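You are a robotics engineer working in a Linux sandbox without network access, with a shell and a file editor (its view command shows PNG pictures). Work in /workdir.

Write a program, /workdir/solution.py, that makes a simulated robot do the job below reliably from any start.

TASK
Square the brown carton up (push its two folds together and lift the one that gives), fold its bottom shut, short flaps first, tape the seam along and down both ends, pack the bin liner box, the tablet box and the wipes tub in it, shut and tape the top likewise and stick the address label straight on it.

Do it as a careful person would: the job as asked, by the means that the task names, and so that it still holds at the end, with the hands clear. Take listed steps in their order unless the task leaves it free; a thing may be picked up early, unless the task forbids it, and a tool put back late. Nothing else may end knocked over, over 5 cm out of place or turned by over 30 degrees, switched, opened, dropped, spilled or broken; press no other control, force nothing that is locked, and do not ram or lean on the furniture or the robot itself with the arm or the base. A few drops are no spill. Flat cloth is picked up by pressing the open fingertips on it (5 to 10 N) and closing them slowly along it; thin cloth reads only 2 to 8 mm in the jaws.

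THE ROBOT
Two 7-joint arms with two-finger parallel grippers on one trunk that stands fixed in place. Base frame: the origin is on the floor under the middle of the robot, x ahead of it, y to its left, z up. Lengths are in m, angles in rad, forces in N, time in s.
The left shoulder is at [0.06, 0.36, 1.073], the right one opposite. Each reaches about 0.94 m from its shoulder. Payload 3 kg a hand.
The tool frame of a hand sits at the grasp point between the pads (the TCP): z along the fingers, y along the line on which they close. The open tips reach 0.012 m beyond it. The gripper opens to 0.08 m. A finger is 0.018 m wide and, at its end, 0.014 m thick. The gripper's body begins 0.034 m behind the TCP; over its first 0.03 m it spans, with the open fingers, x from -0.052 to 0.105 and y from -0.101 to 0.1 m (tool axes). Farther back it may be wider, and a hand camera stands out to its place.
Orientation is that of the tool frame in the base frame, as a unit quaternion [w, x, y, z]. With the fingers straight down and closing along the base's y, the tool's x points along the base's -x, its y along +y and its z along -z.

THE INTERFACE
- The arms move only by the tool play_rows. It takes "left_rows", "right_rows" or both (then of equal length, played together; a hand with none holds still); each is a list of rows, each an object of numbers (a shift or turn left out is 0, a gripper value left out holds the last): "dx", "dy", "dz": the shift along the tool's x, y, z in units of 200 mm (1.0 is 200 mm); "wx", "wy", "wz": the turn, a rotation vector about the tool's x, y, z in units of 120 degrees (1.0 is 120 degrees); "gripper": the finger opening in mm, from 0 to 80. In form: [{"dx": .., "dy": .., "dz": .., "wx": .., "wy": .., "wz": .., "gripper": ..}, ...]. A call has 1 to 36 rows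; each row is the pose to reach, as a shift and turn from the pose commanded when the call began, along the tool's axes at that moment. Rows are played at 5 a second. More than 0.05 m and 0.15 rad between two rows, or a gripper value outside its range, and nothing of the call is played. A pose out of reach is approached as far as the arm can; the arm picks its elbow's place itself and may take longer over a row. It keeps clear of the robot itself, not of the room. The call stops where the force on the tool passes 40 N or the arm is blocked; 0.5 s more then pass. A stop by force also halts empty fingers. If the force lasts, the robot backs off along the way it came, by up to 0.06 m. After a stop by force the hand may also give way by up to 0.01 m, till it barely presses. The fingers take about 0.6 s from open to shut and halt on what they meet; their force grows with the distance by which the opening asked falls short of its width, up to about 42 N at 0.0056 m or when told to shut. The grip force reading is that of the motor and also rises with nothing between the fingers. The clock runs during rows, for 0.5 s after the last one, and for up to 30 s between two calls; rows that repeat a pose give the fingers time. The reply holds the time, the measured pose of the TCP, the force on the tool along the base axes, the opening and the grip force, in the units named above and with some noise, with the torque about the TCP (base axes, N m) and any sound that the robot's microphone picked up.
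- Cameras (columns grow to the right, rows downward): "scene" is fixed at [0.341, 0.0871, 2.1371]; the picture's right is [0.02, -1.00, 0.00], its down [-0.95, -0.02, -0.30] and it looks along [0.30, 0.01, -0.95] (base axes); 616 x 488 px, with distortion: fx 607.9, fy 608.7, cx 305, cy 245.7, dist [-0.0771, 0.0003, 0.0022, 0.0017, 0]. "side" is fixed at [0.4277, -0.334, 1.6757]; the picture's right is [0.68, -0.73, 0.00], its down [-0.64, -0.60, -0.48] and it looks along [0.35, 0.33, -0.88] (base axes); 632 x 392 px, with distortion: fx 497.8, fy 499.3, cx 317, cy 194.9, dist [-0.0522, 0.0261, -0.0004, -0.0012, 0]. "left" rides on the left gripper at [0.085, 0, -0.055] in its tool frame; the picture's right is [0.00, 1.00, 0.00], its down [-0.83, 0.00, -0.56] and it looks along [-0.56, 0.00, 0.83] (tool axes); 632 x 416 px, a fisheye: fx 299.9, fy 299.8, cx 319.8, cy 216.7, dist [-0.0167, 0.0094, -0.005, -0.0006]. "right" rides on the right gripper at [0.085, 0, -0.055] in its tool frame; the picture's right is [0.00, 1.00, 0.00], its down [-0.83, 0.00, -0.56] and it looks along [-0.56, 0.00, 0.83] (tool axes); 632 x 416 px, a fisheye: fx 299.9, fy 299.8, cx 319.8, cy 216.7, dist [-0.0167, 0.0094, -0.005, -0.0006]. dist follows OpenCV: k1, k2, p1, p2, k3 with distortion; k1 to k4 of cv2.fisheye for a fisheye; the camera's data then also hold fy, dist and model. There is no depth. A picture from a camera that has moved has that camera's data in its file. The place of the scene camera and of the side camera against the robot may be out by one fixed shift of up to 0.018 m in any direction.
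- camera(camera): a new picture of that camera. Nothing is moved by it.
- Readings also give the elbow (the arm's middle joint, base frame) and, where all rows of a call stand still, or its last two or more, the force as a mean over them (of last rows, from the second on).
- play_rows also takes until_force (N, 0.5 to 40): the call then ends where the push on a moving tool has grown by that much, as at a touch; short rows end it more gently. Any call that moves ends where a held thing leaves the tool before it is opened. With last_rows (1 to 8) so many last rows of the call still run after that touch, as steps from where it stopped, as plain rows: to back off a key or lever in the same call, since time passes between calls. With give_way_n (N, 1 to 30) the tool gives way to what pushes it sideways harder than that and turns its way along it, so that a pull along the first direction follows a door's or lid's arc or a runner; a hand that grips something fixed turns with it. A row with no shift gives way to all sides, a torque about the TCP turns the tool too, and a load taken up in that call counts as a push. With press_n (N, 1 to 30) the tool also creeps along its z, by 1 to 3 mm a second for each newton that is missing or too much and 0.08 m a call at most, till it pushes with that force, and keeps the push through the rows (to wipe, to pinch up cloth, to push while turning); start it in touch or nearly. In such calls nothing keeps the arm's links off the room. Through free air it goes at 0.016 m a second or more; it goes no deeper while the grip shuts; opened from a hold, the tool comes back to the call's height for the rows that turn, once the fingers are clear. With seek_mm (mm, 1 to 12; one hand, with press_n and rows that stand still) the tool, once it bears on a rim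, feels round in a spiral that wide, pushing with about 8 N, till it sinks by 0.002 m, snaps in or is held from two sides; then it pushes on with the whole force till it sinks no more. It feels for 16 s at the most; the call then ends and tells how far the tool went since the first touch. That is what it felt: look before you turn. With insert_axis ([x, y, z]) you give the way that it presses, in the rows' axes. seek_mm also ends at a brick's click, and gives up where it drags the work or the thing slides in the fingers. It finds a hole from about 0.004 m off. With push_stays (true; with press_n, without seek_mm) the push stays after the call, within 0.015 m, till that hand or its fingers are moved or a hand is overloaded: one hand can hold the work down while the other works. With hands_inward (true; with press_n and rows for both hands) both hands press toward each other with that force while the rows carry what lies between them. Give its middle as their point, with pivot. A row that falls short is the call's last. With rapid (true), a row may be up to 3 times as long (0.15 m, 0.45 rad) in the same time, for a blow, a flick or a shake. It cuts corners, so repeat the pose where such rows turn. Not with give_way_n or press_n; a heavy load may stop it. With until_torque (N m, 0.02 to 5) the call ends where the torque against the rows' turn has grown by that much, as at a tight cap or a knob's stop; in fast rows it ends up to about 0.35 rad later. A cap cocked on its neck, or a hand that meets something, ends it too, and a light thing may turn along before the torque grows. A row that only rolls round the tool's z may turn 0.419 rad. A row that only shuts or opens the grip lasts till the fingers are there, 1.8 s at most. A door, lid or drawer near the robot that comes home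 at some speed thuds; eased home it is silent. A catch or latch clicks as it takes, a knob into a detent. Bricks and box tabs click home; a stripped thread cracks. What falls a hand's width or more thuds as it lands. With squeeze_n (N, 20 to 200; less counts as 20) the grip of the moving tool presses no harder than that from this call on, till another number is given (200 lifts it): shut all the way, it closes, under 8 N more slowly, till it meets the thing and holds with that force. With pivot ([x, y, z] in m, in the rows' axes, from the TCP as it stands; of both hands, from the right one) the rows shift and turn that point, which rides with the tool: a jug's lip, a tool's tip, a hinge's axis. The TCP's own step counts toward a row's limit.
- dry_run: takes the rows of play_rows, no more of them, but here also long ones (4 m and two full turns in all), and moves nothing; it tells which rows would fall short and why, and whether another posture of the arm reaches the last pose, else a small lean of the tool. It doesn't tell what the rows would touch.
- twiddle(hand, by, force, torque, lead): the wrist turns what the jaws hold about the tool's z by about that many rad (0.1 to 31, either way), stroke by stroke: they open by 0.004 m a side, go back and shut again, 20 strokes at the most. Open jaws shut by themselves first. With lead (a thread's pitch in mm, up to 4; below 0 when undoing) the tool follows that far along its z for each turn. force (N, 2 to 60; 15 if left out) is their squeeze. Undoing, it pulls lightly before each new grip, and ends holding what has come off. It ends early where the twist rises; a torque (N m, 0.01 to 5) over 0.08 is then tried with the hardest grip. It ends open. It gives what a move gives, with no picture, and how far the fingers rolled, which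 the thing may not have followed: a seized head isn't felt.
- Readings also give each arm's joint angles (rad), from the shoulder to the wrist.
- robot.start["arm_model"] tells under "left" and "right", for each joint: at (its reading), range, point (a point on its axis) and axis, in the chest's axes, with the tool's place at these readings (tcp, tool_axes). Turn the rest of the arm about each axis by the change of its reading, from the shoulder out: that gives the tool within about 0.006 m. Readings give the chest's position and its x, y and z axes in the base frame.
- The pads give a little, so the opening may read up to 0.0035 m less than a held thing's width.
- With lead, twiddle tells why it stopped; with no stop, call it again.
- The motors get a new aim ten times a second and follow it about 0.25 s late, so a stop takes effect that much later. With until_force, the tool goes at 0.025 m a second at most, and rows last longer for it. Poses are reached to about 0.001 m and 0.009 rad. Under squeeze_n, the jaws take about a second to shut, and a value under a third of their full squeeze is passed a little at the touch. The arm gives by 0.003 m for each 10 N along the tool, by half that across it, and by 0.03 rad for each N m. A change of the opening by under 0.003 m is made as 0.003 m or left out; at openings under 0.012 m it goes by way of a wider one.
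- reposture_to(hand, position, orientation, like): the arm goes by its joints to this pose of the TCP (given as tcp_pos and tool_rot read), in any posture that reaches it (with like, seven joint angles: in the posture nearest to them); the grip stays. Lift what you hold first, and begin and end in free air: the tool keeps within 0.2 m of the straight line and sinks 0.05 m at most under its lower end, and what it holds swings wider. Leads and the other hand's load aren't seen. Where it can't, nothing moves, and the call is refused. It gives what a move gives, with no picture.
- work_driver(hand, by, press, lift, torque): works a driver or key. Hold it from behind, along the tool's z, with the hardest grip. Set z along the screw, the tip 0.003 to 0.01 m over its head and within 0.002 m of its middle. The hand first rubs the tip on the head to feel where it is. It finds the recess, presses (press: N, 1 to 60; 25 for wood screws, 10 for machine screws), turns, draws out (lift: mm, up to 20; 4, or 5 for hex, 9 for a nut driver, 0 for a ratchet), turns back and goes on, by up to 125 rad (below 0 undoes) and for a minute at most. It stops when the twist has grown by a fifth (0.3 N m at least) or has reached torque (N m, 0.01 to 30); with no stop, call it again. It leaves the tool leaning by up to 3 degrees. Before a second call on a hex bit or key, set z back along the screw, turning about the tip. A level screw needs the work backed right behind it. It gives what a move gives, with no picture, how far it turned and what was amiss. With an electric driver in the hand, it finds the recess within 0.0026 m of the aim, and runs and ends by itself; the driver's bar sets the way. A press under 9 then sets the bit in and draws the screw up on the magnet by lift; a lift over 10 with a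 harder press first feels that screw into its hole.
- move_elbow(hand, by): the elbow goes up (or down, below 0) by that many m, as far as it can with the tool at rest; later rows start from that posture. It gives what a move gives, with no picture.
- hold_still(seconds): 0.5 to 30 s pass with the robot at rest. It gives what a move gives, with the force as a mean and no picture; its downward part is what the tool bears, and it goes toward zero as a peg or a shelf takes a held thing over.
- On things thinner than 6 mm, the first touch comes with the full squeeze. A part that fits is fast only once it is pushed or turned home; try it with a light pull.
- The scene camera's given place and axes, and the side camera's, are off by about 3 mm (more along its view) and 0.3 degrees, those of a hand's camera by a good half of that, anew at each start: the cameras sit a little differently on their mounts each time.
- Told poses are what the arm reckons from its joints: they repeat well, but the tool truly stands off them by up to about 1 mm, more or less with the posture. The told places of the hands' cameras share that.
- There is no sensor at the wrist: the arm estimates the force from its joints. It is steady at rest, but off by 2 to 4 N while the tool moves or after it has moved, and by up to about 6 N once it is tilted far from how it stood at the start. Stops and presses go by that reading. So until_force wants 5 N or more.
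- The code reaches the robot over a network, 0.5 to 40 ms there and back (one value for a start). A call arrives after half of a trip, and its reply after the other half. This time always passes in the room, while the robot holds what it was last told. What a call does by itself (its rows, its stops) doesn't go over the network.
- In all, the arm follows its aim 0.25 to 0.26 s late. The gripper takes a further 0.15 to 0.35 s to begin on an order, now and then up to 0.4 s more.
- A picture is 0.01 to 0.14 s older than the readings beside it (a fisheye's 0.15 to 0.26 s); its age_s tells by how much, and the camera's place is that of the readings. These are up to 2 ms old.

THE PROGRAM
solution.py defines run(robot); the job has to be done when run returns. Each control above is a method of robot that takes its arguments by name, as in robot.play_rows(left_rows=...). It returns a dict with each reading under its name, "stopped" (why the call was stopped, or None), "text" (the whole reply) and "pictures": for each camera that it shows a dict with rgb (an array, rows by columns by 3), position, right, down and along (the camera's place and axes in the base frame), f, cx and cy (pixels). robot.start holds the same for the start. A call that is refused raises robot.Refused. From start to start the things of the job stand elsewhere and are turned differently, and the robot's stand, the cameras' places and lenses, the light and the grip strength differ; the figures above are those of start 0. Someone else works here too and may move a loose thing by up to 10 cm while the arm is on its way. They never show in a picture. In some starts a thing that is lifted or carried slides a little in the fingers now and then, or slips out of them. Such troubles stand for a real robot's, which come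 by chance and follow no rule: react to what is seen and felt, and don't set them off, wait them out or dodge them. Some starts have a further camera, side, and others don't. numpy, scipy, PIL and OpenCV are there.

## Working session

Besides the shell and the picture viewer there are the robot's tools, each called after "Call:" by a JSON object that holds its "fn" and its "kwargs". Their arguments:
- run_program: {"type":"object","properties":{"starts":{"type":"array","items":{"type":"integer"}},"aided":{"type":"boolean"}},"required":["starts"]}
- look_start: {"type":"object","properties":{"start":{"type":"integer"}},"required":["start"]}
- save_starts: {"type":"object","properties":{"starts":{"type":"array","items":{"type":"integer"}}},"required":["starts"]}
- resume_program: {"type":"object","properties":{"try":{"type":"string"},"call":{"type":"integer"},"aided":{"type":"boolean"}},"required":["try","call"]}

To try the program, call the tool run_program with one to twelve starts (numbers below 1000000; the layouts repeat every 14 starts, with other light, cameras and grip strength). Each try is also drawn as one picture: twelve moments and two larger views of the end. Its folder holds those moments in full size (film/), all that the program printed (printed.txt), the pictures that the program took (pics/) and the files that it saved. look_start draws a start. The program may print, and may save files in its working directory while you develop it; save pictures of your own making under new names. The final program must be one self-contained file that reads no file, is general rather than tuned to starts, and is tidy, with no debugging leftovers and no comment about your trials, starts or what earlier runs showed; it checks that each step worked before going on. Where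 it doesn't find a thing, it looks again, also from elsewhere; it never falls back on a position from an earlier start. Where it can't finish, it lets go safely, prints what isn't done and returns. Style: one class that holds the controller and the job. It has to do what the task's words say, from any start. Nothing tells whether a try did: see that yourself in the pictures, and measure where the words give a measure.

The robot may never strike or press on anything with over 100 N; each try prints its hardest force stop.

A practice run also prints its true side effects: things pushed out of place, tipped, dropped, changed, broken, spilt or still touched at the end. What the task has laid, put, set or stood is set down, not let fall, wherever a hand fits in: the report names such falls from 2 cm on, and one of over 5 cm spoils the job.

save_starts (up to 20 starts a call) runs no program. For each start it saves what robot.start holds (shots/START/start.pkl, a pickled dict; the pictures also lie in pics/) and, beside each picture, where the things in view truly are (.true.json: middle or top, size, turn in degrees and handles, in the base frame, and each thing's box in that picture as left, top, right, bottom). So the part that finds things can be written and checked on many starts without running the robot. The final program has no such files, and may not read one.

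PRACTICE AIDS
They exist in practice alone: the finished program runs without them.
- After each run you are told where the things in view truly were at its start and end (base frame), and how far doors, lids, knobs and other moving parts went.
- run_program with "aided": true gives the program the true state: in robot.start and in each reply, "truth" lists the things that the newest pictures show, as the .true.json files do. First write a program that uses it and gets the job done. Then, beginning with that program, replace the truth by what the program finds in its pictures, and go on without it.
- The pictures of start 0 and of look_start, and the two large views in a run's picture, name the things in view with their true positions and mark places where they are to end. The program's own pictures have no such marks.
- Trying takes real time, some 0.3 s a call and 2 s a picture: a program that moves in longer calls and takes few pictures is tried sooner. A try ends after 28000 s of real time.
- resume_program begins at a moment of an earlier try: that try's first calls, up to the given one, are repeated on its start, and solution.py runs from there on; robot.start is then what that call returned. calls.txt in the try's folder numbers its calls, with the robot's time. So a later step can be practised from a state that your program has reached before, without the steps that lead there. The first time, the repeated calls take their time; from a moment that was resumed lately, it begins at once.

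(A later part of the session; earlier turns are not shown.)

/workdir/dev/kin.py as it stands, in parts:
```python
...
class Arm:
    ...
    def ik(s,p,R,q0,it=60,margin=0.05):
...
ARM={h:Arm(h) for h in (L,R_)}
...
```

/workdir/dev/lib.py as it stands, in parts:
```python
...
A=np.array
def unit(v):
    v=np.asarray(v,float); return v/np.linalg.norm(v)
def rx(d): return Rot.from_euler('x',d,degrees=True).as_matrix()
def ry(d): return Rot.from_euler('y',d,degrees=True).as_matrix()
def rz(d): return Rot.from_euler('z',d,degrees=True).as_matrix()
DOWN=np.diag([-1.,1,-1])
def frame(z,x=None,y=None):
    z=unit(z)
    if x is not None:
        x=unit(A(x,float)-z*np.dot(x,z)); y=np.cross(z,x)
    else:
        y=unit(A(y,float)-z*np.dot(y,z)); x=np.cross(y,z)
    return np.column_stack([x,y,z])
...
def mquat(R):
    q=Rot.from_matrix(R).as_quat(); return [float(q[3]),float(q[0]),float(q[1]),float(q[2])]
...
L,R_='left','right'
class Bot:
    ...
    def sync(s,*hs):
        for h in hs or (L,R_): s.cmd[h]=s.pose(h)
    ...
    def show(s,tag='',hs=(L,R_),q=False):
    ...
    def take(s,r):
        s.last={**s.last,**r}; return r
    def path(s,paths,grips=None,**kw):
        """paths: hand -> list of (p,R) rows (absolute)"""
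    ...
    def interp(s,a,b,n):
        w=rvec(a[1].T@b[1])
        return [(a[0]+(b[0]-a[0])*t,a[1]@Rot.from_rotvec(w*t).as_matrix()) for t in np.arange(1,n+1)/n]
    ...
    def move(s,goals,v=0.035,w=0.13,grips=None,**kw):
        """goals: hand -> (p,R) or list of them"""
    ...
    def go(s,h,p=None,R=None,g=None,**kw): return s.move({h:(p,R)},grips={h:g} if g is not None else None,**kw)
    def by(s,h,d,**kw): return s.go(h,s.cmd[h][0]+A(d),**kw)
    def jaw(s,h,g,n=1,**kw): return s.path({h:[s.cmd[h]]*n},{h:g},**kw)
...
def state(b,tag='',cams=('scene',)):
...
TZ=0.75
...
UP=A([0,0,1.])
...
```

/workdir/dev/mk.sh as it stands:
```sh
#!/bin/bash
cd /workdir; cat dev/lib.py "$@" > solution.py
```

Call:
{"fn": "resume_program", "kwargs": {"try": "019_start0", "call": 30, "aided": true}}

```text
start 0: the program ran to its end; ended at 90 s after 11 calls; force stops 0; side effects: none; picture: runs/020_start0/film.png
truly, at the start (base frame, m): brown carton middle [0.74, 0.025, 0.752], turned -90.0 degrees; bin liner box middle [0.708, 0.396, 0.772], turned 97.0 degrees; brown carton inside top [0.695, 0.025, 0.828], turned -90.0 degrees; tablet box middle [0.768, 0.261, 0.775], turned -127.0 degrees; wipes tub middle [0.607, 0.333, 0.785], turned 42.0 degrees; address label middle [0.875, 0.31, 0.825], turned -90.0 degrees; brown carton back bottom flap middle [0.651, -0.125, 0.761], turned to 0.0 degrees (shut 90.0, open 0.0); brown carton front bottom flap middle [0.651, 0.025, 0.752], turned to 0.0 degrees (shut 90.0, open 0.0); brown carton left bottom flap middle [0.655, 0.06, 0.758], turned to 0.0 degrees (shut 90.0, open 0.0)
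truly, at the end (base frame, m): brown carton middle [0.648, -0.055, 0.752], turned -91.0 degrees; bin liner box middle [0.708, 0.396, 0.772], turned 97.0 degrees; tablet box middle [0.768, 0.261, 0.775], turned -127.0 degrees; wipes tub middle [0.607, 0.333, 0.785], turned 42.0 degrees; address label middle [0.875, 0.31, 0.825], turned -90.0 degrees; brown carton right bottom flap middle [0.562, -0.165, 0.829], turned to -0.0 degrees (shut 90.0, open 0.0); brown carton right wall middle [0.647, -0.165, 0.829], turned to 91.0 degrees (shut 90.0, open 0.0); brown carton left bottom flap middle [0.564, 0.059, 0.829], turned to -0.0 degrees (shut 90.0, open 0.0); brown carton left wall middle [0.649, 0.058, 0.829], turned to 91.0 degrees (shut 90.0, open 0.0); brown carton right top flap middle [0.732, -0.165, 0.828], turned to 1.3 degrees (shut 90.0, open 0.0); brown carton back bottom flap middle [0.559, -0.051, 0.905], turned to 0.0 degrees (shut 90.0, open 0.0); brown carton back wall middle [0.648, -0.052, 0.905], turned to 89.0 degrees (shut 90.0, open 0.0); red tape gun middle [0.749, -0.386, 0.779], turned 10.0 degrees; brown carton left top flap middle [0.734, 0.058, 0.829], turned to -0.0 degrees (shut 90.0, open 0.0); brown carton back top flap middle [0.737, -0.053, 0.906], turned to -0.4 degrees (shut 90.0, open 0.0); brown carton front bottom flap middle [0.559, -0.054, 0.752], turned to 0.1 degrees (shut 90.0, open 0.0)
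truly, parts that move: brown carton back bottom flap turns from 90 (shut) to 0 (open) degrees: 0 at the start, 0 to 0 on the way, 0 at the end; brown carton front bottom flap turns from 90 (shut) to 0 (open) degrees: 0 at the start, 0 to 0.1 on the way, 0.1 at the end; brown carton left bottom flap turns from 90 (shut) to 0 (open) degrees: 0 at the start, 0 to 0 on the way, -0 at the end; brown carton back wall turns from 90 (shut) to 0 (open) degrees: 178 at the start, 45.8 to 178 on the way, 89 at the end; brown carton left wall turns from 90 (shut) to 0 (open) degrees: 2 at the start, 2 to 134.2 on the way, 91 at the end; brown carton back top flap turns from 90 (shut) to 0 (open) degrees: 0 at the start, -0.5 to 0 on the way, -0.4 at the end; brown carton left top flap turns from 90 (shut) to 0 (open) degrees: 0 at the start, 0 to 0 on the way, -0 at the end; brown carton front top flap turns from 90 (shut) to 0 (open) degrees: 0 at the start, 0 to 0.4 on the way, 0.4 at the end
top t=48 |r [666 -47 871] e[-0.7 0.6 0.6] F[-1.5 1.2 1.0] w80.0
   lW=134.2 bW=45.8 rT=1.3 
held t=74 |r [666 -47 871] e[-1.0 0.4 0.9] F[-2.1 1.4 1.1] w80.0
   lW=134.0 bW=46.0 rT=1.3 
back t=78 |r [666 -192 932] e[-0.5 -0.7 0.1] F[-1.6 0.4 -0.4] w80.0
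   front [0.648, -0.055, 0.752] -91.0 t0 lW=91.0 bW=89.0 rT=1.3 
   front [0.648, -0.055, 0.752] -91.0 t0 lW=91.0 bW=89.0 rT=1.3 
   front [0.648, -0.055, 0.752] -91.0 t0 lW=91.0 bW=89.0 rT=1.3
```

```bash
cd /workdir
cat runs/020_start0/calls.txt | tail -3 | tr '\n' ';'; cat >> dev/lib.py <<'E'
def rollpose(pt,inw,phi,beta=42):
    """pt: middle between the fingertips' contact edges; inw: unit vector into the carton; phi: lean about base y"""
    inw=unit(inw); ax=inw*np.sign(inw[1]); d=Rot.from_rotvec(ax*np.radians(phi)).apply(-UP); be=np.radians(beta)
    R=frame(inw*np.sin(be)+d*np.cos(be),x=-inw)
    return A(pt)-R@[-0.009,0,0.012],R
E
cd dev; python3 - <<'E'
from kin import *
for h,y,s in ((L,0.03,-1),(R_,-0.2,1),(L,-0.02,-1),(R_,-0.12,1)):
  for x in (0.62,0.68):
    q=ARM[h].at.copy(); q,e=ARM[h].ik(*rollpose([x,y,0.95],[0,s,0],0),ARM[h].ik(A([x,y,0.95]),rz(80*s)@DOWN,q)[0]); q0=q
    o=''
    for seq in ((-20,-40,-55),(20,35,55)):
        q=q0
        for phi in seq:
            q,e=ARM[h].ik(*rollpose([x,y,0.83],[0,s,0],phi),q)
            if abs(phi) in (35,55): o+=f' {phi}: e{e*1000:.0f} {np.round(q,1)}'
    print(h,y,x,o)
E
```

```text
39 90.3 s play_rows;40 90.3 s camera;41 90.3 s camera;left 0.03 0.62  -55: e37 [-0.7  1.4  1.2  2.2  0.1 -0.5 -2.6] 35: e0 [-0.2  0.9  0.6  1.6  0.5  1.  -1.4] 55: e0 [-0.2  1.1  0.6  1.4  0.5  1.4 -1.1]
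left 0.03 0.68  -55: e10 [-0.5  1.4  1.1  2.  -0.1 -0.5 -2.4] 35: e0 [-0.2  1.1  0.6  1.3  0.3  1.2 -1.3] 55: e0 [-0.1  1.3  0.6  0.9  0.4  1.6 -1. ]
right -0.2 0.62  -55: e0 [ 1.1  0.8 -1.   2.4  2.4  1.3 -3.6] 35: e0 [ 0.   0.7  0.   1.7  0.8  1.4 -1.7] 55: e0 [-0.   0.9  0.   1.4  0.7  1.7 -1.4]
right -0.2 0.68  -55: e0 [ 0.8  0.7 -0.7  2.1  2.3  1.1 -3.6] 35: e0 [-0.1  0.9  0.1  1.4  0.6  1.4 -1.6] 55: e0 [-0.1  1.2  0.2  1.   0.6  1.8 -1.3]
left -0.02 0.62  -55: e45 [-0.5  1.3  1.   2.1 -0.1 -0.5 -2.2] 35: e0 [-0.2  1.   0.7  1.6  0.4  1.  -1.3] 55: e0 [-0.1  1.2  0.7  1.3  0.4  1.3 -1. ]
left -0.02 0.68  -55: e17 [-0.4  1.4  1.1  1.9  0.1 -0.5 -2.5] 35: e0 [-0.1  1.2  0.7  1.2  0.3  1.2 -1.2] 55: e0 [ 0.   1.4  0.7  0.7  0.3  1.6 -0.9]
right -0.12 0.62  -55: e0 [ 1.2  0.7 -0.9  2.3  2.5  1.1 -3.6] 35: e0 [ 0.   0.8  0.2  1.7  0.7  1.3 -1.6] 55: e0 [-0.   0.9  0.2  1.4  0.7  1.6 -1.3]
right -0.12 0.68  -55: e0 [ 0.9  0.7 -0.7  2.1  2.4  1.  -3.6] 35: e0 [-0.1  0.9  0.3  1.4  0.6  1.3 -1.5] 55: e0 [-0.1  1.2  0.3  1.   0.6  1.7 -1.2]
```

```bash
cd /workdir; cat >> dev/lib.py <<'E'
def roll(b,c,ey,half0,half1,grip,phi0,turn,c1,rect=None):
    """c: xy of the carton's middle; ey: seam direction (to the left); half0=(along x, up) ; grip: (dx,h)"""
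    ey=unit([ey[0],ey[1],0]); ex=np.cross(ey,UP)
    mid0=A([c[0],c[1],TZ+half0[1]]); g=ex*grip[0]+UP*(grip[1]-half0[1])
    def poses(mid,ang,gap):
        Q=Rot.from_rotvec(ey*np.radians(ang)).as_matrix()
        return {h:rollpose(mid+Q@g+s*ey*(0.1135+gap),-s*ey,phi0+ang) for h,s in ((L,1),(R_,-1))}
    def play(ps,**kw): return b.path({h:[p[h] for p in ps] for h in (L,R_)},**kw)
    P=poses(mid0,0,0.025)
    b.move({h:(A([*P[h][0][:2],TZ+0.30]),P[h][1]) for h in P},grips={L:50,R_:50})
    b.move(P,v=0.025); play([P]*2); b.show('beside',q=True); b.sync()
    b.move(poses(mid0,0,-0.005),v=0.008); b.show('squeeze')
    mid1=A([c1[0],c1[1],TZ+half1[1]]); ps=[]
    for t in np.linspace(0,1,17):
        a=np.radians(90*t); m=mid0+(mid1-mid0)*t; m[2]=TZ+0.02+half0[1]*np.cos(a)+half0[0]*np.sin(a)
        ps.append(poses(m,turn*90*t,-0.005))
    play([poses(mid0+UP*0.01,0,-0.005)]+ps); b.show('turned',q=True); state(b,'turned')
    b.move(poses(mid1+UP*0.001,turn*90,-0.005),v=0.006); b.show('set')
    P=poses(mid1,turn*90,0.025); b.move(P,v=0.008)
    b.move({h:(A([*P[h][0][:2],TZ+0.36]),P[h][1]) for h in P})
def park(b): b.move({L:([0.45,0.40,1.15],DOWN),R_:([0.45,-0.42,1.15],DOWN)})
E
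cat > dev/e1.py <<'E'
def run(robot):
    b=Bot(robot)
    roll(b,[0.648,-0.055],[0.017,1],(0.127,0.079),(0.079,0.127),(0,0.11),-35,1,[0.66,-0.07])
    park(b); state(b,'end',('scene','side'))
E
dev/mk.sh dev/e1.py
```

```text
(no output)
```

Call:
{"fn": "resume_program", "kwargs": {"try": "020_start0", "call": 39, "aided": true}}

```text
start 0: the program ran to its end; ended at 111 s after 12 calls; force stops 0; side effects: none; picture: runs/021_start0/film.png
truly, at the start (base frame, m): brown carton middle [0.74, 0.025, 0.752], turned -90.0 degrees; bin liner box middle [0.708, 0.396, 0.772], turned 97.0 degrees; brown carton inside top [0.695, 0.025, 0.828], turned -90.0 degrees; tablet box middle [0.768, 0.261, 0.775], turned -127.0 degrees; wipes tub middle [0.607, 0.333, 0.785], turned 42.0 degrees; address label middle [0.875, 0.31, 0.825], turned -90.0 degrees; brown carton back bottom flap middle [0.651, -0.125, 0.761], turned to 0.0 degrees (shut 90.0, open 0.0); brown carton front bottom flap middle [0.651, 0.025, 0.752], turned to 0.0 degrees (shut 90.0, open 0.0); brown carton left bottom flap middle [0.655, 0.06, 0.758], turned to 0.0 degrees (shut 90.0, open 0.0)
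truly, at the end (base frame, m): brown carton middle [0.584, -0.067, 0.876], turned -91.0 degrees; bin liner box middle [0.708, 0.396, 0.772], turned 97.0 degrees; brown carton inside top [0.661, -0.068, 0.921], turned -91.0 degrees; tablet box middle [0.768, 0.261, 0.775], turned -127.0 degrees; wipes tub middle [0.607, 0.333, 0.785], turned 42.0 degrees; address label middle [0.875, 0.31, 0.825], turned -90.0 degrees; brown carton right bottom flap middle [0.659, -0.181, 0.961], turned to -0.0 degrees (shut 90.0, open 0.0); brown carton right wall middle [0.659, -0.181, 0.876], turned to 89.2 degrees (shut 90.0, open 0.0); brown carton front bottom flap middle [0.584, -0.067, 0.965], turned to 0.1 degrees (shut 90.0, open 0.0)
truly, parts that move: brown carton back bottom flap turns from 90 (shut) to 0 (open) degrees: 0 at the start, 0 to 0 on the way, 0 at the end; brown carton front bottom flap turns from 90 (shut) to 0 (open) degrees: 0 at the start, 0 to 0.1 on the way, 0.1 at the end; brown carton left bottom flap turns from 90 (shut) to 0 (open) degrees: 0 at the start, 0 to 0 on the way, -0 at the end; brown carton back wall turns from 90 (shut) to 0 (open) degrees: 93.8 at the start, 45.8 to 93.8 on the way, 90.8 at the end; brown carton right wall turns from 90 (shut) to 0 (open) degrees: 86.2 at the start, 86.2 to 134.2 on the way, 89.2 at the end; brown carton back top flap turns from 90 (shut) to 0 (open) degrees: -0.5 at the start, -0.5 to -0.4 on the way, -0.4 at the end; brown carton right top flap turns from 90 (shut) to 0 (open) degrees: 1.3 at the start, 1.2 to 1.3 on the way, 1.2 at the end; brown carton right bottom flap turns from 90 (shut) to 0 (open) degrees: -0 at the start, -0 to -0 on the way, -0 at the end
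beside t=97 |l [649 98 863] e[-0.2 -0.5 0.9] F[-0.6 1.1 0.1] w50.0 T[-0.12 -0.05 0.13] q[-0.20 0.61 0.64 2.00 1.84 0.28 -3.36] |r [644 -208 863] e[-0.0 0.6 0.2] F[-2.0 0.4 -0.1] w50.0 T[-0.13 -0.29 -0.05] q[2.16 -1.08 -2.17 2.22 -1.03 -0.10 -1.21]
squeeze t=99 |l [650 74 863] e[1.1 5.4 0.2] F[-1.1 10.2 0.8] w50.0 |r [645 -183 862] e[1.2 -4.8 -0.8] F[-2.5 -10.0 0.0] w50.0
turned t=103 |l [697 58 899] e[1.8 5.1 -0.1] F[-0.9 10.3 1.3] w50.0 T[0.11 0.04 -0.08] q[0.06 1.23 0.32 0.76 0.65 1.78 -1.00] |r [692 -199 898] e[0.8 -4.8 -0.4] F[-2.0 -10.9 -1.3] w50.0 T[0.34 -0.24 0.11] q[2.57 -1.42 -1.97 1.07 -0.17 1.71 -0.81]
   front [0.585, -0.067, 0.895] -91.0 t89 lW=89.6 bW=90.4 rT=1.2 
set t=104 |l [697 58 880] e[1.6 5.4 0.2] F[-2.2 11.1 2.5] w50.0 |r [693 -199 880] e[1.3 -4.8 0.4] F[-0.2 -12.3 0.6] w50.0
   front [0.584, -0.067, 0.876] -91.0 t90
```

View /workdir/runs/021_start0/film.png

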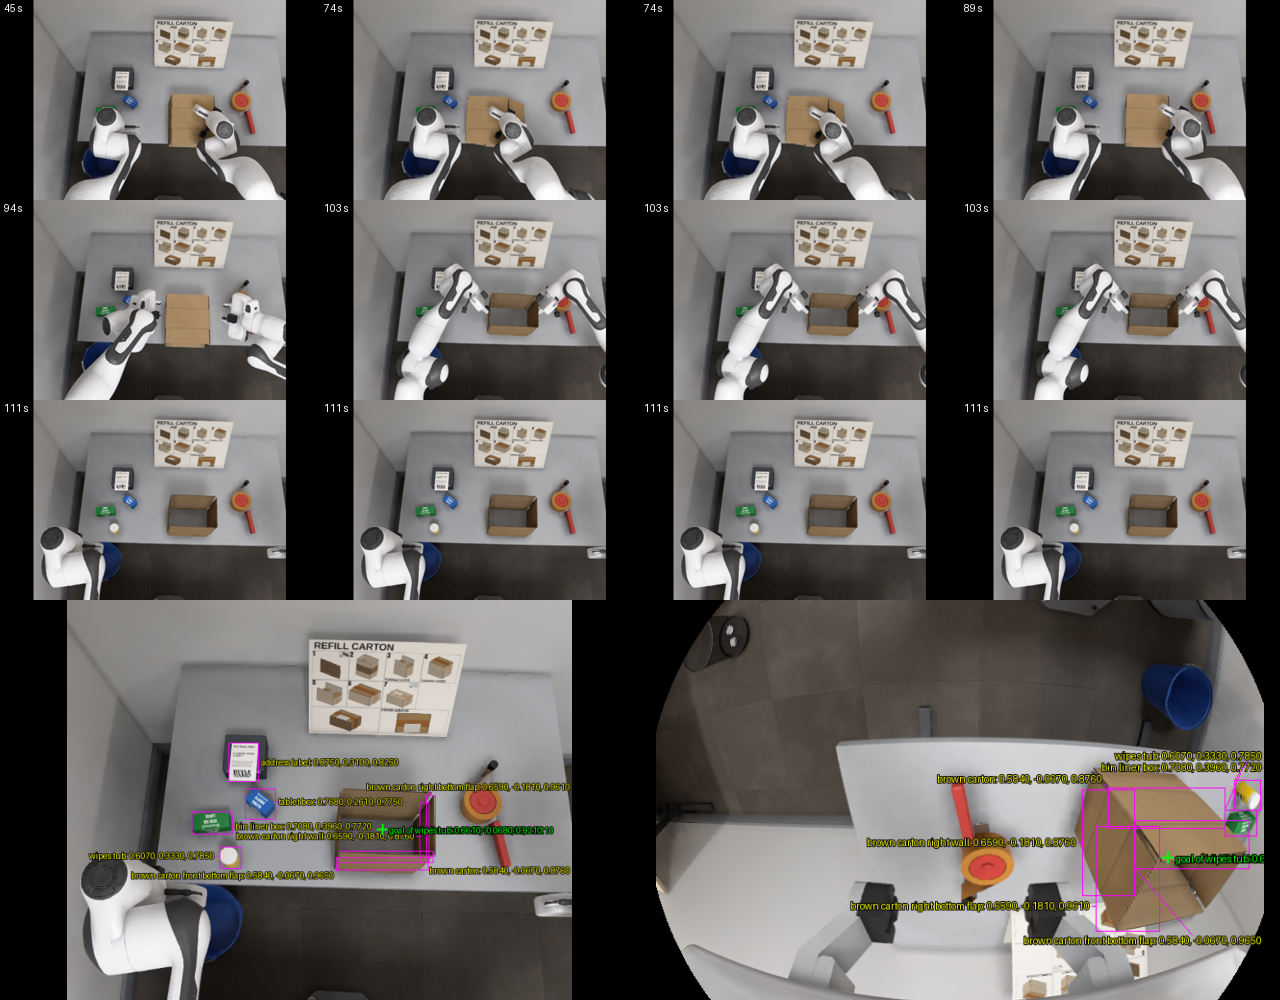

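```bash
cd /workdir
cat runs/021_start0/calls.txt | tail -3 | tr '\n' ';'; cat >> dev/lib.py <<'E'
HOME={L:[-0.18,-0.197,0.035,2.405,0.009,0.934,-0.15],R_:[0.56,-0.253,0.161,2.316,0.045,1.077,0.695]}
def repost(b,h,p,R,like=None):
    b.take(b.robot.reposture_to(hand=h,position=[float(v) for v in p],orientation=mquat(R),like=like or [0,0.3,0,2.0,0,0.85,0])); b.sync(h)
class Box:
    def __init__(s,c,yaw,top):
        s.o=A([c[0],c[1],top]); s.ex=rz(yaw)@[1,0,0]; s.ey=rz(yaw)@[0,1,0]
    def p(s,x,y,z): return s.o+s.ex*x+s.ey*y+UP*z
    def short(s,sg,th,r,x=0):
        t=np.radians(th); return s.p(x,sg*(0.11175-r*np.sin(t)+0.00175*np.cos(t)),-0.004+r*np.cos(t)+0.00175*np.sin(t))
    def long(s,sg,th,r,y=0,side=1):
        t=np.radians(th); return s.p(sg*(0.07675-r*np.sin(t)+side*0.00175*np.cos(t)),y,r*np.cos(t)+side*0.00175*np.sin(t))
E
cat > dev/e1.py <<'E'
def run(robot):
    b=Bot(robot); B=Box([0.660,-0.068],-1,0.9265)
    repost(b,R_,[0.5,-0.42,1.15],DOWN); b.show('rep',q=True)
    for h,sg,dw in ((L,1,0),(R_,-1,25)):
        R=rz(-1)@ry(20)@DOWN
        def P(th,r=0.055): return B.short(sg,th,r,-0.015)-R@[0.009,-sg*0.014,0.012],R
        p=P(0)[0]+B.ey*sg*0.02
        b.move({h:[(p+UP*0.1,R),(p,R)]},grips={h:0}); b.sync(h)
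        b.path({h:[P(t) for t in np.arange(0,93,7)]}); b.show('91',[h]); state(b)
        if dw: b.take(robot.hold_still(seconds=dw))
        b.path({h:[P(t) for t in np.arange(84,0,-7)]}); state(b,'rel',('scene','side'))
        b.by(h,[0,sg*0.05,0.1]); b.go(h,[0.5,sg*0.4,1.15],DOWN)
    state(b,'end',('scene','side'))
E
dev/mk.sh dev/e1.py
```

```text
49 111.0 s play_rows;50 111.0 s camera;51 111.0 s camera;
```

Call:
{"fn": "resume_program", "kwargs": {"try": "021_start0", "call": 49, "aided": true}}

```text
start 0: the program ran to its end; ended at 164 s after 20 calls; force stops 3, the hardest at 51 N; side effects: none; picture: runs/022_start0/film.png
truly, at the start (base frame, m): brown carton middle [0.74, 0.025, 0.752], turned -90.0 degrees; bin liner box middle [0.708, 0.396, 0.772], turned 97.0 degrees; brown carton inside top [0.695, 0.025, 0.828], turned -90.0 degrees; tablet box middle [0.768, 0.261, 0.775], turned -127.0 degrees; wipes tub middle [0.607, 0.333, 0.785], turned 42.0 degrees; address label middle [0.875, 0.31, 0.825], turned -90.0 degrees; brown carton back bottom flap middle [0.651, -0.125, 0.761], turned to 0.0 degrees (shut 90.0, open 0.0); brown carton front bottom flap middle [0.651, 0.025, 0.752], turned to 0.0 degrees (shut 90.0, open 0.0); brown carton left bottom flap middle [0.655, 0.06, 0.758], turned to 0.0 degrees (shut 90.0, open 0.0)
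truly, at the end (base frame, m): brown carton middle [0.584, -0.116, 0.876], turned -90.0 degrees; bin liner box middle [0.708, 0.396, 0.772], turned 97.0 degrees; brown carton inside top [0.661, -0.116, 0.921], turned -90.0 degrees; tablet box middle [0.768, 0.261, 0.775], turned -127.0 degrees; wipes tub middle [0.607, 0.333, 0.785], turned 42.0 degrees; address label middle [0.875, 0.31, 0.825], turned -90.0 degrees; brown carton right bottom flap middle [0.66, -0.234, 0.961], turned to -5.0 degrees (shut 90.0, open 0.0); brown carton front bottom flap middle [0.584, -0.116, 0.965], turned to 0.1 degrees (shut 90.0, open 0.0); brown carton right wall middle [0.66, -0.231, 0.876], turned to 87.9 degrees (shut 90.0, open 0.0); brown carton back bottom flap middle [0.738, -0.122, 0.965], turned to -0.2 degrees (shut 90.0, open 0.0); brown carton right top flap middle [0.66, -0.23, 0.792], turned to 1.2 degrees (shut 90.0, open 0.0)
truly, parts that move: brown carton back bottom flap turns from 90 (shut) to 0 (open) degrees: 0 at the start, -0.2 to 0 on the way, -0.2 at the end; brown carton front bottom flap turns from 90 (shut) to 0 (open) degrees: 0 at the start, 0 to 0.1 on the way, 0.1 at the end; brown carton left bottom flap turns from 90 (shut) to 0 (open) degrees: 0 at the start, 0 to 25.6 on the way, 25.6 at the end; brown carton right bottom flap turns from 90 (shut) to 0 (open) degrees: -0 at the start, -5 to -0 on the way, -5 at the end; brown carton right wall turns from 90 (shut) to 0 (open) degrees: 91 at the start, 87.9 to 91 on the way, 87.9 at the end; brown carton left wall turns from 90 (shut) to 0 (open) degrees: 91 at the start, 87.9 to 91 on the way, 87.9 at the end; brown carton right top flap turns from 90 (shut) to 0 (open) degrees: 1.3 at the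 start, 1.2 to 1.3 on the way, 1.2 at the end; brown carton back wall turns from 90 (shut) to 0 (open) degrees: 89 at the start, 89 to 92.1 on the way, 92.1 at the end
rep t=113 |l [450 399 1151] e[0.1 -0.2 -0.1] F[-1.9 -1.3 1.0] w50.0 T[0.15 -0.25 -0.03] q[-0.33 -0.54 0.19 2.39 0.10 1.28 -0.19] |r [500 -420 1150] e[0.0 0.0 0.0] F[0.9 0.2 -1.0] w50.0 T[0.01 -0.02 0.08] q[-0.16 -0.36 0.02 2.25 0.01 1.25 -0.14]
91 t=120 |l [665 -0 968] e[0.0 0.0 0.0] F[-0.6 -0.3 6.3] w0.0
   >> stopped in row 14 (left hand): the force on the tool passed its limit at 43 N (the readings are from after the
   front [0.586, -0.125, 0.876] -92.0 t90 lW=88.2 bW=91.8 lB=10.9 fT=-1.0 bT=1.0 
   front [0.582, -0.119, 0.876] -92.0 t90 lW=88.2 bW=91.8 lB=25.1 fT=1.5 bT=-1.4 
91 t=133 |r [664 -139 965] e[0.0 0.0 0.0] F[-1.4 -0.1 1.9] w10.1
   >> stopped in row 14 (right hand): the force on the tool passed its limit at 51 N (the readings are from after th
   front [0.586, -0.117, 0.877] -91.0 t90 lW=88.1 bW=91.9 lB=22.7 rT=1.2 fT=-1.4 bT=1.4 
   front [0.584, -0.116, 0.876] -90.0 t90 lW=87.9 bW=92.1 lB=25.6 rB=-5.0 rT=1.2 bT=0.7 
   front [0.584, -0.116, 0.876] -90.0 t90 rB=-5.0 rT=1.2
```

```bash
cd /workdir
cat > dev/e1.py <<'E'
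def run(robot):
    b=Bot(robot); B=Box([0.660,-0.068],-1,0.9265)
    repost(b,R_,[0.5,-0.42,1.15],DOWN)
    H=((L,1),(R_,-1))
    def P(th,r,side=1,gap=0):
        o={}
        for h,sg in H:
            R=frame(-UP,x=sg*B.ey); t=np.radians(th)
            p=B.short(sg,th,r)+(side-1)*0.00175*(sg*B.ey*np.cos(t)+UP*np.sin(t))+sg*B.ey*side*gap
            o[h]=(p-R@[-0.009*side,0,0.012],R)
        return o
    def play(ps): b.path({h:[p[h] for p in ps] for h,_ in H})
    def up(P,d): return {h:(P[h][0]+UP*d,P[h][1]) for h in P}
    p=P(0,0.06,1,0.015); b.move(up(p,0.08),grips={L:0,R_:0}); b.move(p); b.sync()
    play([P(t,0.068) for t in np.arange(0,57,7)]); b.show('in56'); state(b,'',('side',))
    play([P(t,0.068) for t in np.arange(49,-8,-7)]); state(b,'',('scene','side',))
    b.move(up(P(-7,0.068),0.05)); 
    p=P(0,0.055,-1,0.045); b.move(up(p,0.07)); b.move(up(p,-0.01)); b.show('inside'); b.move(P(0,0.05,-1),v=0.01)
    for a0,a1 in ((0,-14),(-14,-50)):
        b.path({h:[P(t,0.06,-1)[h] for t in np.linspace(a0,a1,6)] for h,_ in H},until_force=12); b.show(f'out{a1}'); state(b,'',('scene','side',))
    b.move(up(P(0,0.06,-1,0.01),0.05)); park(b); state(b,'end',('scene','side'))
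E
dev/mk.sh dev/e1.py
```

```text
(no output)
```

Call:
{"fn": "resume_program", "kwargs": {"try": "021_start0", "call": 49, "aided": true}}

```text
start 0: the program ran to its end; ended at 138 s after 22 calls; force stops 0; side effects: none; picture: runs/023_start0/film.png
truly, at the start (base frame, m): brown carton middle [0.74, 0.025, 0.752], turned -90.0 degrees; bin liner box middle [0.708, 0.396, 0.772], turned 97.0 degrees; brown carton inside top [0.695, 0.025, 0.828], turned -90.0 degrees; tablet box middle [0.768, 0.261, 0.775], turned -127.0 degrees; wipes tub middle [0.607, 0.333, 0.785], turned 42.0 degrees; address label middle [0.875, 0.31, 0.825], turned -90.0 degrees; brown carton back bottom flap middle [0.651, -0.125, 0.761], turned to 0.0 degrees (shut 90.0, open 0.0); brown carton front bottom flap middle [0.651, 0.025, 0.752], turned to 0.0 degrees (shut 90.0, open 0.0); brown carton left bottom flap middle [0.655, 0.06, 0.758], turned to 0.0 degrees (shut 90.0, open 0.0)
truly, at the end (base frame, m): brown carton middle [0.569, -0.065, 0.876], turned -90.0 degrees; bin liner box middle [0.708, 0.396, 0.772], turned 97.0 degrees; brown carton inside top [0.646, -0.065, 0.921], turned -90.0 degrees; tablet box middle [0.768, 0.261, 0.775], turned -127.0 degrees; wipes tub middle [0.607, 0.333, 0.785], turned 42.0 degrees; address label middle [0.875, 0.31, 0.825], turned -90.0 degrees; brown carton right bottom flap middle [0.645, -0.191, 0.959], turned to -19.0 degrees (shut 90.0, open 0.0); brown carton right wall middle [0.646, -0.178, 0.876], turned to 89.0 degrees (shut 90.0, open 0.0); brown carton front bottom flap middle [0.569, -0.065, 0.965], turned to 0.1 degrees (shut 90.0, open 0.0); brown carton left bottom flap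 middle [0.647, 0.057, 0.959], turned to -18.5 degrees (shut 90.0, open 0.0)
truly, parts that move: brown carton back bottom flap turns from 90 (shut) to 0 (open) degrees: 0 at the start, 0 to 0 on the way, 0 at the end; brown carton front bottom flap turns from 90 (shut) to 0 (open) degrees: 0 at the start, 0 to 0.1 on the way, 0.1 at the end; brown carton left bottom flap turns from 90 (shut) to 0 (open) degrees: 0 at the start, -49 to 55.6 on the way, -18.5 at the end; brown carton right bottom flap turns from 90 (shut) to 0 (open) degrees: -0 at the start, -49.3 to 55 on the way, -19 at the end; brown carton right wall turns from 90 (shut) to 0 (open) degrees: 89.2 at the start, 89 to 89.5 on the way, 89 at the end; brown carton left wall turns from 90 (shut) to 0 (open) degrees: 89.2 at the start, 89 to 89.5 on the way, 89 at the end; brown carton back wall turns from 90 (shut) to 0 (open) degrees: 90.8 at the start, 90.5 to 91 on the way, 91 at the end; brown carton right top flap turns from 90 (shut) to 0 (open) degrees: 1.2 at the start, 1.2 to 1.2 on the way, 1.2 at the end
in56 t=120 |l [661 -2 975] e[0.3 1.2 0.8] F[0.0 3.7 3.4] w0.0 |r [659 -135 975] e[-0.1 -1.4 1.4] F[0.2 -3.7 2.7] w0.0
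   front [0.584, -0.066, 0.876] -91.0 t90 lW=89.2 bW=90.8 lB=55.6 rB=55.0 rT=1.2 fT=0.7 
   front [0.584, -0.066, 0.876] -91.0 t90 lW=89.2 bW=90.8 lB=25.4 rB=25.1 rT=1.2 fT=0.9 
inside t=127 |l [661 -12 980] e[-0.4 0.0 0.1] F[-0.3 -0.8 0.8] w0.0 |r [658 -124 980] e[-0.5 0.1 0.4] F[-0.4 -0.4 0.1] w0.0
out-14 t=131 |l [662 46 993] e[-0.2 -1.1 0.3] F[0.0 -4.9 2.3] w0.0 |r [657 -184 994] e[-0.8 0.0 0.5] F[-0.1 2.4 -0.7] w0.0
   front [0.569, -0.066, 0.876] -90.0 t90 lW=89.1 bW=90.9 lB=-12.6 rB=-13.9 rT=1.2 bT=0.7 
out-50 t=133 |l [662 79 976] e[-0.7 -0.6 1.2] F[0.0 -4.9 2.4] w0.0 |r [658 -215 976] e[0.1 1.0 1.2] F[-0.4 2.3 2.9] w0.0
   front [0.569, -0.066, 0.876] -90.0 t90 lW=89.0 bW=91.0 lB=-49.0 rB=-49.3 rT=1.2 bT=0.8 
   front [0.569, -0.065, 0.876] -90.0 t90 lB=-18.5 rB=-19.0
```

```bash
cd /workdir
cat > dev/col.py <<'E'
import sys; sys.path.insert(0,'/workdir/dev')
from lib import *
def boxpts(x0,x1,y0,y1,z0,z1,d=0.005):
    g=[np.linspace(a,b,max(2,int(np.ceil(abs(b-a)/d))+1)) for a,b in ((x0,x1),(y0,y1),(z0,z1))]
    X,Y,Z=np.meshgrid(*g,indexing='ij'); m=np.zeros(X.shape,bool); m[[0,-1]]=True; m[:,[0,-1]]=True; m[:,:,[0,-1]]=True
    return np.column_stack([X[m],Y[m],Z[m]])
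def fingers(w):
    o=[]
    for s in (1,-1):
        for z in np.linspace(0.012,-0.034,16):
            t=np.interp(z,[-0.018,0.012],[0.026,0.014])
            for y in np.linspace(0,t,4):
                for x in (-0.009,0,0.009): o.append([x,s*(w/2+y),z])
    return A(o)
def _body():
    P=boxpts(-0.03,0.03,-0.101,0.101,-0.105,-0.034); P[:,0]*=np.interp(P[:,2],[-0.06,-0.034],[1,0.7])
    return P
def _cyl(r,z0,z1):
    return A([[r*np.cos(a),r*np.sin(a),z] for a in np.linspace(0,6.28,40) for z in np.arange(z1,z0,-0.008)])
PARTS=dict(body=_body(),black=boxpts(-0.052,-0.028,-0.016,0.016,-0.078,-0.045),cam=np.vstack([boxpts(0.07,0.105,-0.012,0.012,-0.08,-0.048,0.004),np.linspace([0.03,0,-0.092],[0.085,0,-0.06],12)]),
  link=np.vstack([_cyl(0.046,-0.25,-0.11),boxpts(-0.025,0.025,-0.09,-0.04,-0.15,-0.115,0.008)]))
def sdf(P,box):
    c,R,h=box; q=np.abs((P-c)@R)-h
    return np.linalg.norm(np.maximum(q,0),axis=1)+np.minimum(q.max(1),0)
def carton(short=(0,0),long=(0,0)):
    """boxes in the carton frame (x across, y along, z=0 at wall top); index 0: + side"""
    o={}
    for i,s in enumerate((1,-1)):
        o[f'wl{i}']=(A([s*0.07675,0,-0.0505]),np.eye(3),A([0.00175,0.111,0.0505]))
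        o[f'ws{i}']=(A([0,s*0.11175,-0.0525]),np.eye(3),A([0.076,0.00175,0.0485]))
        R=ry(-s*long[i]); o[f'L{i}']=(A([s*0.07675,0,0])+R@[0,0,0.038],R,A([0.00175,0.11,0.038]))
        R=rx(s*short[i]); o[f'S{i}']=(A([0,s*0.11175,-0.004])+R@[0,0,0.038],R,A([0.072,0.00175,0.038]))
    return o
def clear(p,R,boxes,parts=None):
    out={}
    for n,P in (parts or PARTS).items():
        W=p+P@R.T; out[n]=min((sdf(W,b).min(),k) for k,b in boxes.items())
    return out
E
cat > dev/a.py <<'E'
from col import *
from scipy.optimize import differential_evolution
F=fingers(0)
def pose(v,th,r):
    yaw,lean,tilt,sh=v[:4]
    R=rx(-lean)@rz(yaw)@ry(tilt)@DOWN   # left (+y) flap; camera toward -x for yaw 0
    t=np.radians(th); n=A([0,np.cos(t),np.sin(t)]); d=A([0,-np.sin(t),np.cos(t)])
    W=F@R.T; tip=W[F[:,2]>0.0119]; k=(tip@n).argmin()
    p=A([0,0.11175,-0.004])+d*r+n*0.00175-tip[k]; p[0]=sh
    return p,R
def ev(v,show=False):
    m=1
    for th,r in ((0,0.066),(30,0.066),(60,v[5]),(90,(v[4]+v[5])/2),(120,v[4])):
        p,R=pose(v,th,r); B=carton((th,th)); c=clear(p,R,B)
        inner=min((p+P@R.T)[:,1].min() for P in PARTS.values())
        fl=clear(p,R,{k:B[k] for k in ('L0','L1','wl0','wl1')},dict(f=F))['f'][0]
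        fs=clear(p,R,{k:B[k] for k in ('S0','ws0')},dict(f=F[F[:,2]<-0.005]))['f'][0]
        if show: print(th,r,{k:(round(a*1000),n) for k,(a,n) in c.items()},round(inner*1000),round(fl*1000),round(fs*1000))
        m=min(m,inner,fl,fs+0.012,*[a for a,_ in c.values()])
    return -m
if __name__=='__main__':
  for rr in (0.03,0.04):
    r=differential_evolution(ev,[(-70,70),(0,45),(-10,35),(-0.02,0.02),(rr,rr+1e-4),(0.05,0.066)],popsize=7,maxiter=22,seed=1,polish=False)
    print(r.x,r.fun); ev(r.x,True)
E
cd dev; time python3 a.py
```

```text
[-29.4121  42.5087   7.1542   0.0012   0.0301   0.052 ] -0.012349819101980235
0 0.066 {'body': (37, 'S0'), 'black': (44, 'S0'), 'cam': (76, 'S0'), 'link': (109, 'S0')} 81 61 11
30 0.066 {'body': (41, 'S0'), 'black': (23, 'L0'), 'cam': (47, 'L1'), 'link': (82, 'L0')} 48 53 15
60 0.051983745242703897 {'body': (23, 'L0'), 'black': (16, 'L0'), 'cam': (19, 'L1'), 'link': (53, 'L0')} 17 50 17
90 0.04101763620302174 {'body': (14, 'ws0'), 'black': (13, 'L0'), 'cam': (15, 'L1'), 'link': (35, 'L0')} 12 50 10
120 0.030051527163339583 {'body': (13, 'ws0'), 'black': (13, 'L0'), 'cam': (27, 'L1'), 'link': (35, 'L0')} 26 50 0
[-32.0466  39.4447  -0.7348   0.0098   0.0401   0.0515] -0.007873969704979734
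0 0.066 {'body': (38, 'S0'), 'black': (50, 'S0'), 'cam': (72, 'S0'), 'link': (114, 'S0')} 81 55 11
30 0.066 {'body': (40, 'L0'), 'black': (26, 'L0'), 'cam': (46, 'L1'), 'link': (89, 'L0')} 48 46 15
60 0.05147296833102671 {'body': (16, 'L0'), 'black': (17, 'L0'), 'cam': (12, 'L1'), 'link': (59, 'L0')} 10 44 17
90 0.045763885636932525 {'body': (15, 'L0'), 'black': (13, 'L0'), 'cam': (10, 'L1'), 'link': (40, 'L0')} 8 44 10
120 0.04005480294283835 {'body': (8, 'ws0'), 'black': (13, 'L0'), 'cam': (19, 'L1'), 'link': (34, 'L0')} 18 44 1
real	0m21.833s
user	0m21.915s
sys	0m0.040s
```

```bash
cd /workdir; cat >> dev/lib.py <<'E'
TIP=A([[x,y,0.012] for x in (-0.009,0.009) for y in (-0.014,0.014)])
def touch(pt,n,R,tip=TIP):
    """TCP that puts the fingertip's leading corner on pt of a face with normal n"""
    W=tip@R.T; d=W@n; m=d<d.min()+1e-4
    return pt-W[m].mean(0)
def both(b,ps,**kw): return b.path({h:[p[h] for p in ps] for h in (L,R_)},**kw)
def shifted(P,d): return {h:(P[h][0]+A(d),P[h][1]) for h in P}
def fold_short(b,B,top=116,dwell=2):
    F=np.column_stack([B.ex,B.ey,UP])
    def P(th,gap=0):
        o={}; r=np.interp(th,[30,60,90,120],[0.062,0.052,0.04,0.032]); t=np.radians(th)
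        for h,sg in ((L,1),(R_,-1)):
            R=F@rx(-38*sg)@rz(-30*sg)@ry(6)@DOWN; n=sg*B.ey*np.cos(t)+UP*np.sin(t)
            p=touch(B.short(sg,th,r)+n*gap,n,R); p-=B.ex*((p-B.o)@B.ex)
            o[h]=(p,R)
        return o
    b.move(shifted(P(0,0.02),UP*0.06),grips={L:0,R_:0}); b.move(P(0,0.02)); b.sync()
    both(b,[P(0,0.01)]+[P(t) for t in np.linspace(0,90,16)]); b.show('s90'); state(b,'s90')
    both(b,[P(t) for t in np.linspace(95,top,5)]); b.show('stop'); state(b,'stop',('scene','side'))
    if dwell: b.take(b.robot.hold_still(seconds=dwell))
    both(b,[P(t) for t in np.linspace(top-6,20,10)]); b.move({h:(b.cmd[h][0]+UP*0.06+B.ey*s*0.05,None) for h,s in ((L,1),(R_,-1))})
def swing(b,B,c1,turn=90):
    """pinch the near long flap and turn the carton"""
    yaw=np.degrees(np.arctan2(B.ex[1],B.ex[0]))
    def P(t):
        Bt=Box(B.o[:2]+(A(c1)-B.o[:2])*t,yaw+(turn-yaw)*t,B.o[2])
        return Bt.p(-0.07675,0,0.066),frame(-UP,x=Bt.ey)
    p,R=P(0); b.move({R_:[(p+UP*0.08,R),(p,R)]},grips={R_:40}); b.jaw(R_,0); b.show('pinch',[R_])
    b.path({R_:[P(t) for t in np.linspace(0,1,18)[1:]]}); b.show('swung',[R_]); b.jaw(R_,30); b.by(R_,[0,0,0.08])
    return Box(c1,turn,B.o[2])
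def fold_long(b,B,dwell=5):
    def P(th,gap=0):
        o={}; r=np.interp(th,[30,90],[0.062,0.05]); t=np.radians(th); le=np.radians(30)
        for h,sg in ((L,1),(R_,-1)):
            R=frame(-UP*np.cos(le)-sg*B.ex*np.sin(le),x=sg*B.ex); n=sg*B.ex*np.cos(t)+UP*np.sin(t)
            o[h]=(touch(B.long(sg,th,r)+n*gap,n,R),R)
        return o
    b.move(shifted(P(0,0.02),UP*0.06),grips={L:40,R_:40}); b.move(P(0,0.02)); b.sync()
    both(b,[P(0,0.01)]+[P(t) for t in np.linspace(0,48,9)]); b.show('l48'); state(b,'l48')
    both(b,[P(t) for t in np.linspace(54,91,7)]); b.show('l90'); state(b,'l90',('scene','side'))
    if dwell: b.take(b.robot.hold_still(seconds=dwell))
    both(b,[P(t) for t in np.linspace(84,30,7)]); b.move({h:(b.cmd[h][0]+UP*0.06+B.ex*s*0.08,None) for h,s in ((L,1),(R_,-1))})
E
cat > dev/e1.py <<'E'
def run(robot):
    b=Bot(robot); B=Box([0.660,-0.068],-1,0.9265)
    repost(b,R_,[0.5,-0.42,1.15],DOWN)
    fold_short(b,B); park(b); state(b,'short',('scene','side'))
    B=swing(b,B,[0.66,-0.10]); park(b); state(b,'swung',('scene','side'))
    fold_long(b,B); park(b); state(b,'long',('scene','side'))
E
dev/mk.sh dev/e1.py
```

```text
(no output)
```

Call:
{"fn": "resume_program", "kwargs": {"try": "021_start0", "call": 49, "aided": true}}

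```text
start 0: the program crashed; ended at 152 s after 27 calls; force stops 1, the hardest at 48 N; side effects: parcel back bottom is still touched; parcel front bottom is still touched; picture: runs/024_start0/film.png
truly, at the start (base frame, m): brown carton middle [0.74, 0.025, 0.752], turned -90.0 degrees; bin liner box middle [0.708, 0.396, 0.772], turned 97.0 degrees; brown carton inside top [0.695, 0.025, 0.828], turned -90.0 degrees; tablet box middle [0.768, 0.261, 0.775], turned -127.0 degrees; wipes tub middle [0.607, 0.333, 0.785], turned 42.0 degrees; address label middle [0.875, 0.31, 0.825], turned -90.0 degrees; brown carton back bottom flap middle [0.651, -0.125, 0.761], turned to 0.0 degrees (shut 90.0, open 0.0); brown carton front bottom flap middle [0.651, 0.025, 0.752], turned to 0.0 degrees (shut 90.0, open 0.0); brown carton left bottom flap middle [0.655, 0.06, 0.758], turned to 0.0 degrees (shut 90.0, open 0.0)
truly, at the end (base frame, m): brown carton middle [0.667, -0.178, 0.876], turned 0.0 degrees; bin liner box middle [0.708, 0.396, 0.772], turned 97.0 degrees; brown carton inside top [0.667, -0.101, 0.921], turned 0.0 degrees; tablet box middle [0.768, 0.261, 0.775], turned -127.0 degrees; wipes tub middle [0.607, 0.333, 0.785], turned 42.0 degrees; address label middle [0.875, 0.31, 0.825], turned -90.0 degrees; brown carton back bottom flap middle [0.668, -0.028, 0.965], turned to 5.5 degrees (shut 90.0, open 0.0); brown carton front bottom flap middle [0.667, -0.174, 0.965], turned to 5.5 degrees (shut 90.0, open 0.0); brown carton back wall middle [0.668, -0.024, 0.876], turned to 90.1 degrees (shut 90.0, open 0.0); brown carton left bottom flap middle [0.589, -0.101, 0.941], turned to 61.6 degrees (shut 90.0, open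 0.0); brown carton right bottom flap middle [0.745, -0.101, 0.941], turned to 61.8 degrees (shut 90.0, open 0.0); brown carton left wall middle [0.555, -0.1, 0.876], turned to 89.9 degrees (shut 90.0, open 0.0); brown carton right wall middle [0.779, -0.101, 0.876], turned to 89.9 degrees (shut 90.0, open 0.0); brown carton back top flap middle [0.668, -0.024, 0.788], turned to 0.4 degrees (shut 90.0, open 0.0); brown carton front top flap middle [0.667, -0.177, 0.788], turned to 1.0 degrees (shut 90.0, open 0.0); brown carton left top flap middle [0.555, -0.1, 0.792], turned to -0.0 degrees (shut 90.0, open 0.0)
truly, parts that move: brown carton back bottom flap turns from 90 (shut) to 0 (open) degrees: 0 at the start, 0 to 5.5 on the way, 5.5 at the end; brown carton front bottom flap turns from 90 (shut) to 0 (open) degrees: 0 at the start, 0 to 5.5 on the way, 5.5 at the end; brown carton left bottom flap turns from 90 (shut) to 0 (open) degrees: 0 at the start, 0 to 110.4 on the way, 61.6 at the end; brown carton right bottom flap turns from 90 (shut) to 0 (open) degrees: -0 at the start, -0 to 111.1 on the way, 61.8 at the end; brown carton right wall turns from 90 (shut) to 0 (open) degrees: 89.2 at the start, 87.1 to 89.9 on the way, 89.9 at the end; brown carton left wall turns from 90 (shut) to 0 (open) degrees: 89.2 at the start, 87.1 to 89.9 on the way, 89.9 at the end; brown carton back wall turns from 90 (shut) to 0 (open) degrees: 90.8 at the start, 90.1 to 92.9 on the way, 90.1 at the end; brown carton right top flap turns from 90 (shut) to 0 (open) degrees: 1.2 at the start, 1.2 to 1.2 on the way, 1.2 at the end
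s90 t=121 |l [661 -6 946] e[-0.4 -2.4 2.6] F[-0.7 -3.3 6.4] w0.0 |r [658 -130 945] e[-0.7 2.7 1.6] F[-0.3 2.9 4.1] w0.0
   front [0.585, -0.064, 0.876] -91.0 t90 lW=88.3 bW=91.7 lB=86.2 rB=87.6 rT=1.2 fT=1.2 
stop t=122 |l [660 3 930] e[-1.2 -3.8 1.4] F[1.4 -6.2 5.6] w0.0 |r [658 -138 930] e[-1.0 3.9 0.8] F[-1.8 5.6 3.4] w0.0
   front [0.584, -0.064, 0.876] -91.0 t90 lW=88.3 bW=91.7 lB=110.0 rB=110.7 rT=1.2 fT=1.4 
   front [0.586, -0.064, 0.876] -91.0 t90 rB=61.9 
pinch t=137 |r [583 -67 992] e[-0.1 -0.5 -1.0] F[0.4 -0.1 0.3] w3.0
swung t=141 |r [660 -177 992] e[-0.3 -0.1 -0.9] F[-0.6 -0.2 -0.2] w3.0
   front [0.657, -0.177, 0.876] 0.0 t90 lW=87.1 lB=61.5 
l48 t=152 |l [666 -14 993] e[0.0 0.0 0.0] F[-1.5 4.0 1.1] w40.1 |r [665 -188 995] e[0.0 0.0 0.0] F[-1.4 -2.9 -0.8] w40.1
   >> stopped in row 8 (left hand): the force on the tool passed its limit at 48 N (the readings are from after the 
   front [0.667, -0.178, 0.876] 0.0 t90 lW=89.9 bW=90.1 lB=61.6 rB=61.8 fB=5.5 bB=5.5 fT=1.0 
Traceback (most recent call last):
  File "solution.py", line 287, in run
    fold_long(b,B); park(b); state(b,'long',('scene','side'))
    ~~~~~~~~~^^^^^
  File "solution.py", line 279, in fold_long
    both(b,[P(t) for t in np.linspace(54,91,7)]); b.show('l90'); state(b,'l90',('scene','side'))
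    ~~~~^^^^^^^^^^^^^^^^^^^^^^^^^^^^^^^^^^^^^^^^
  File "solution.py", line 245, in both
    def both(b,ps,**kw): return b.path({h:[p[h] for p in ps] for h in (L,R_)},**kw)
                                ~~~~~~^^^^^^^^^^^^^^^^^^^^^^^^^^^^^^^^^^^^^^^^^^^^^
  File "solution.py", line 61, in path
    r=s.take(s.robot.play_rows(**args,**kw))
             ~~~~~~~~~~~~~~~~~^^^^^^^^^^^^^
Refused: row 1 steps farther than a row can; nothing moved
```

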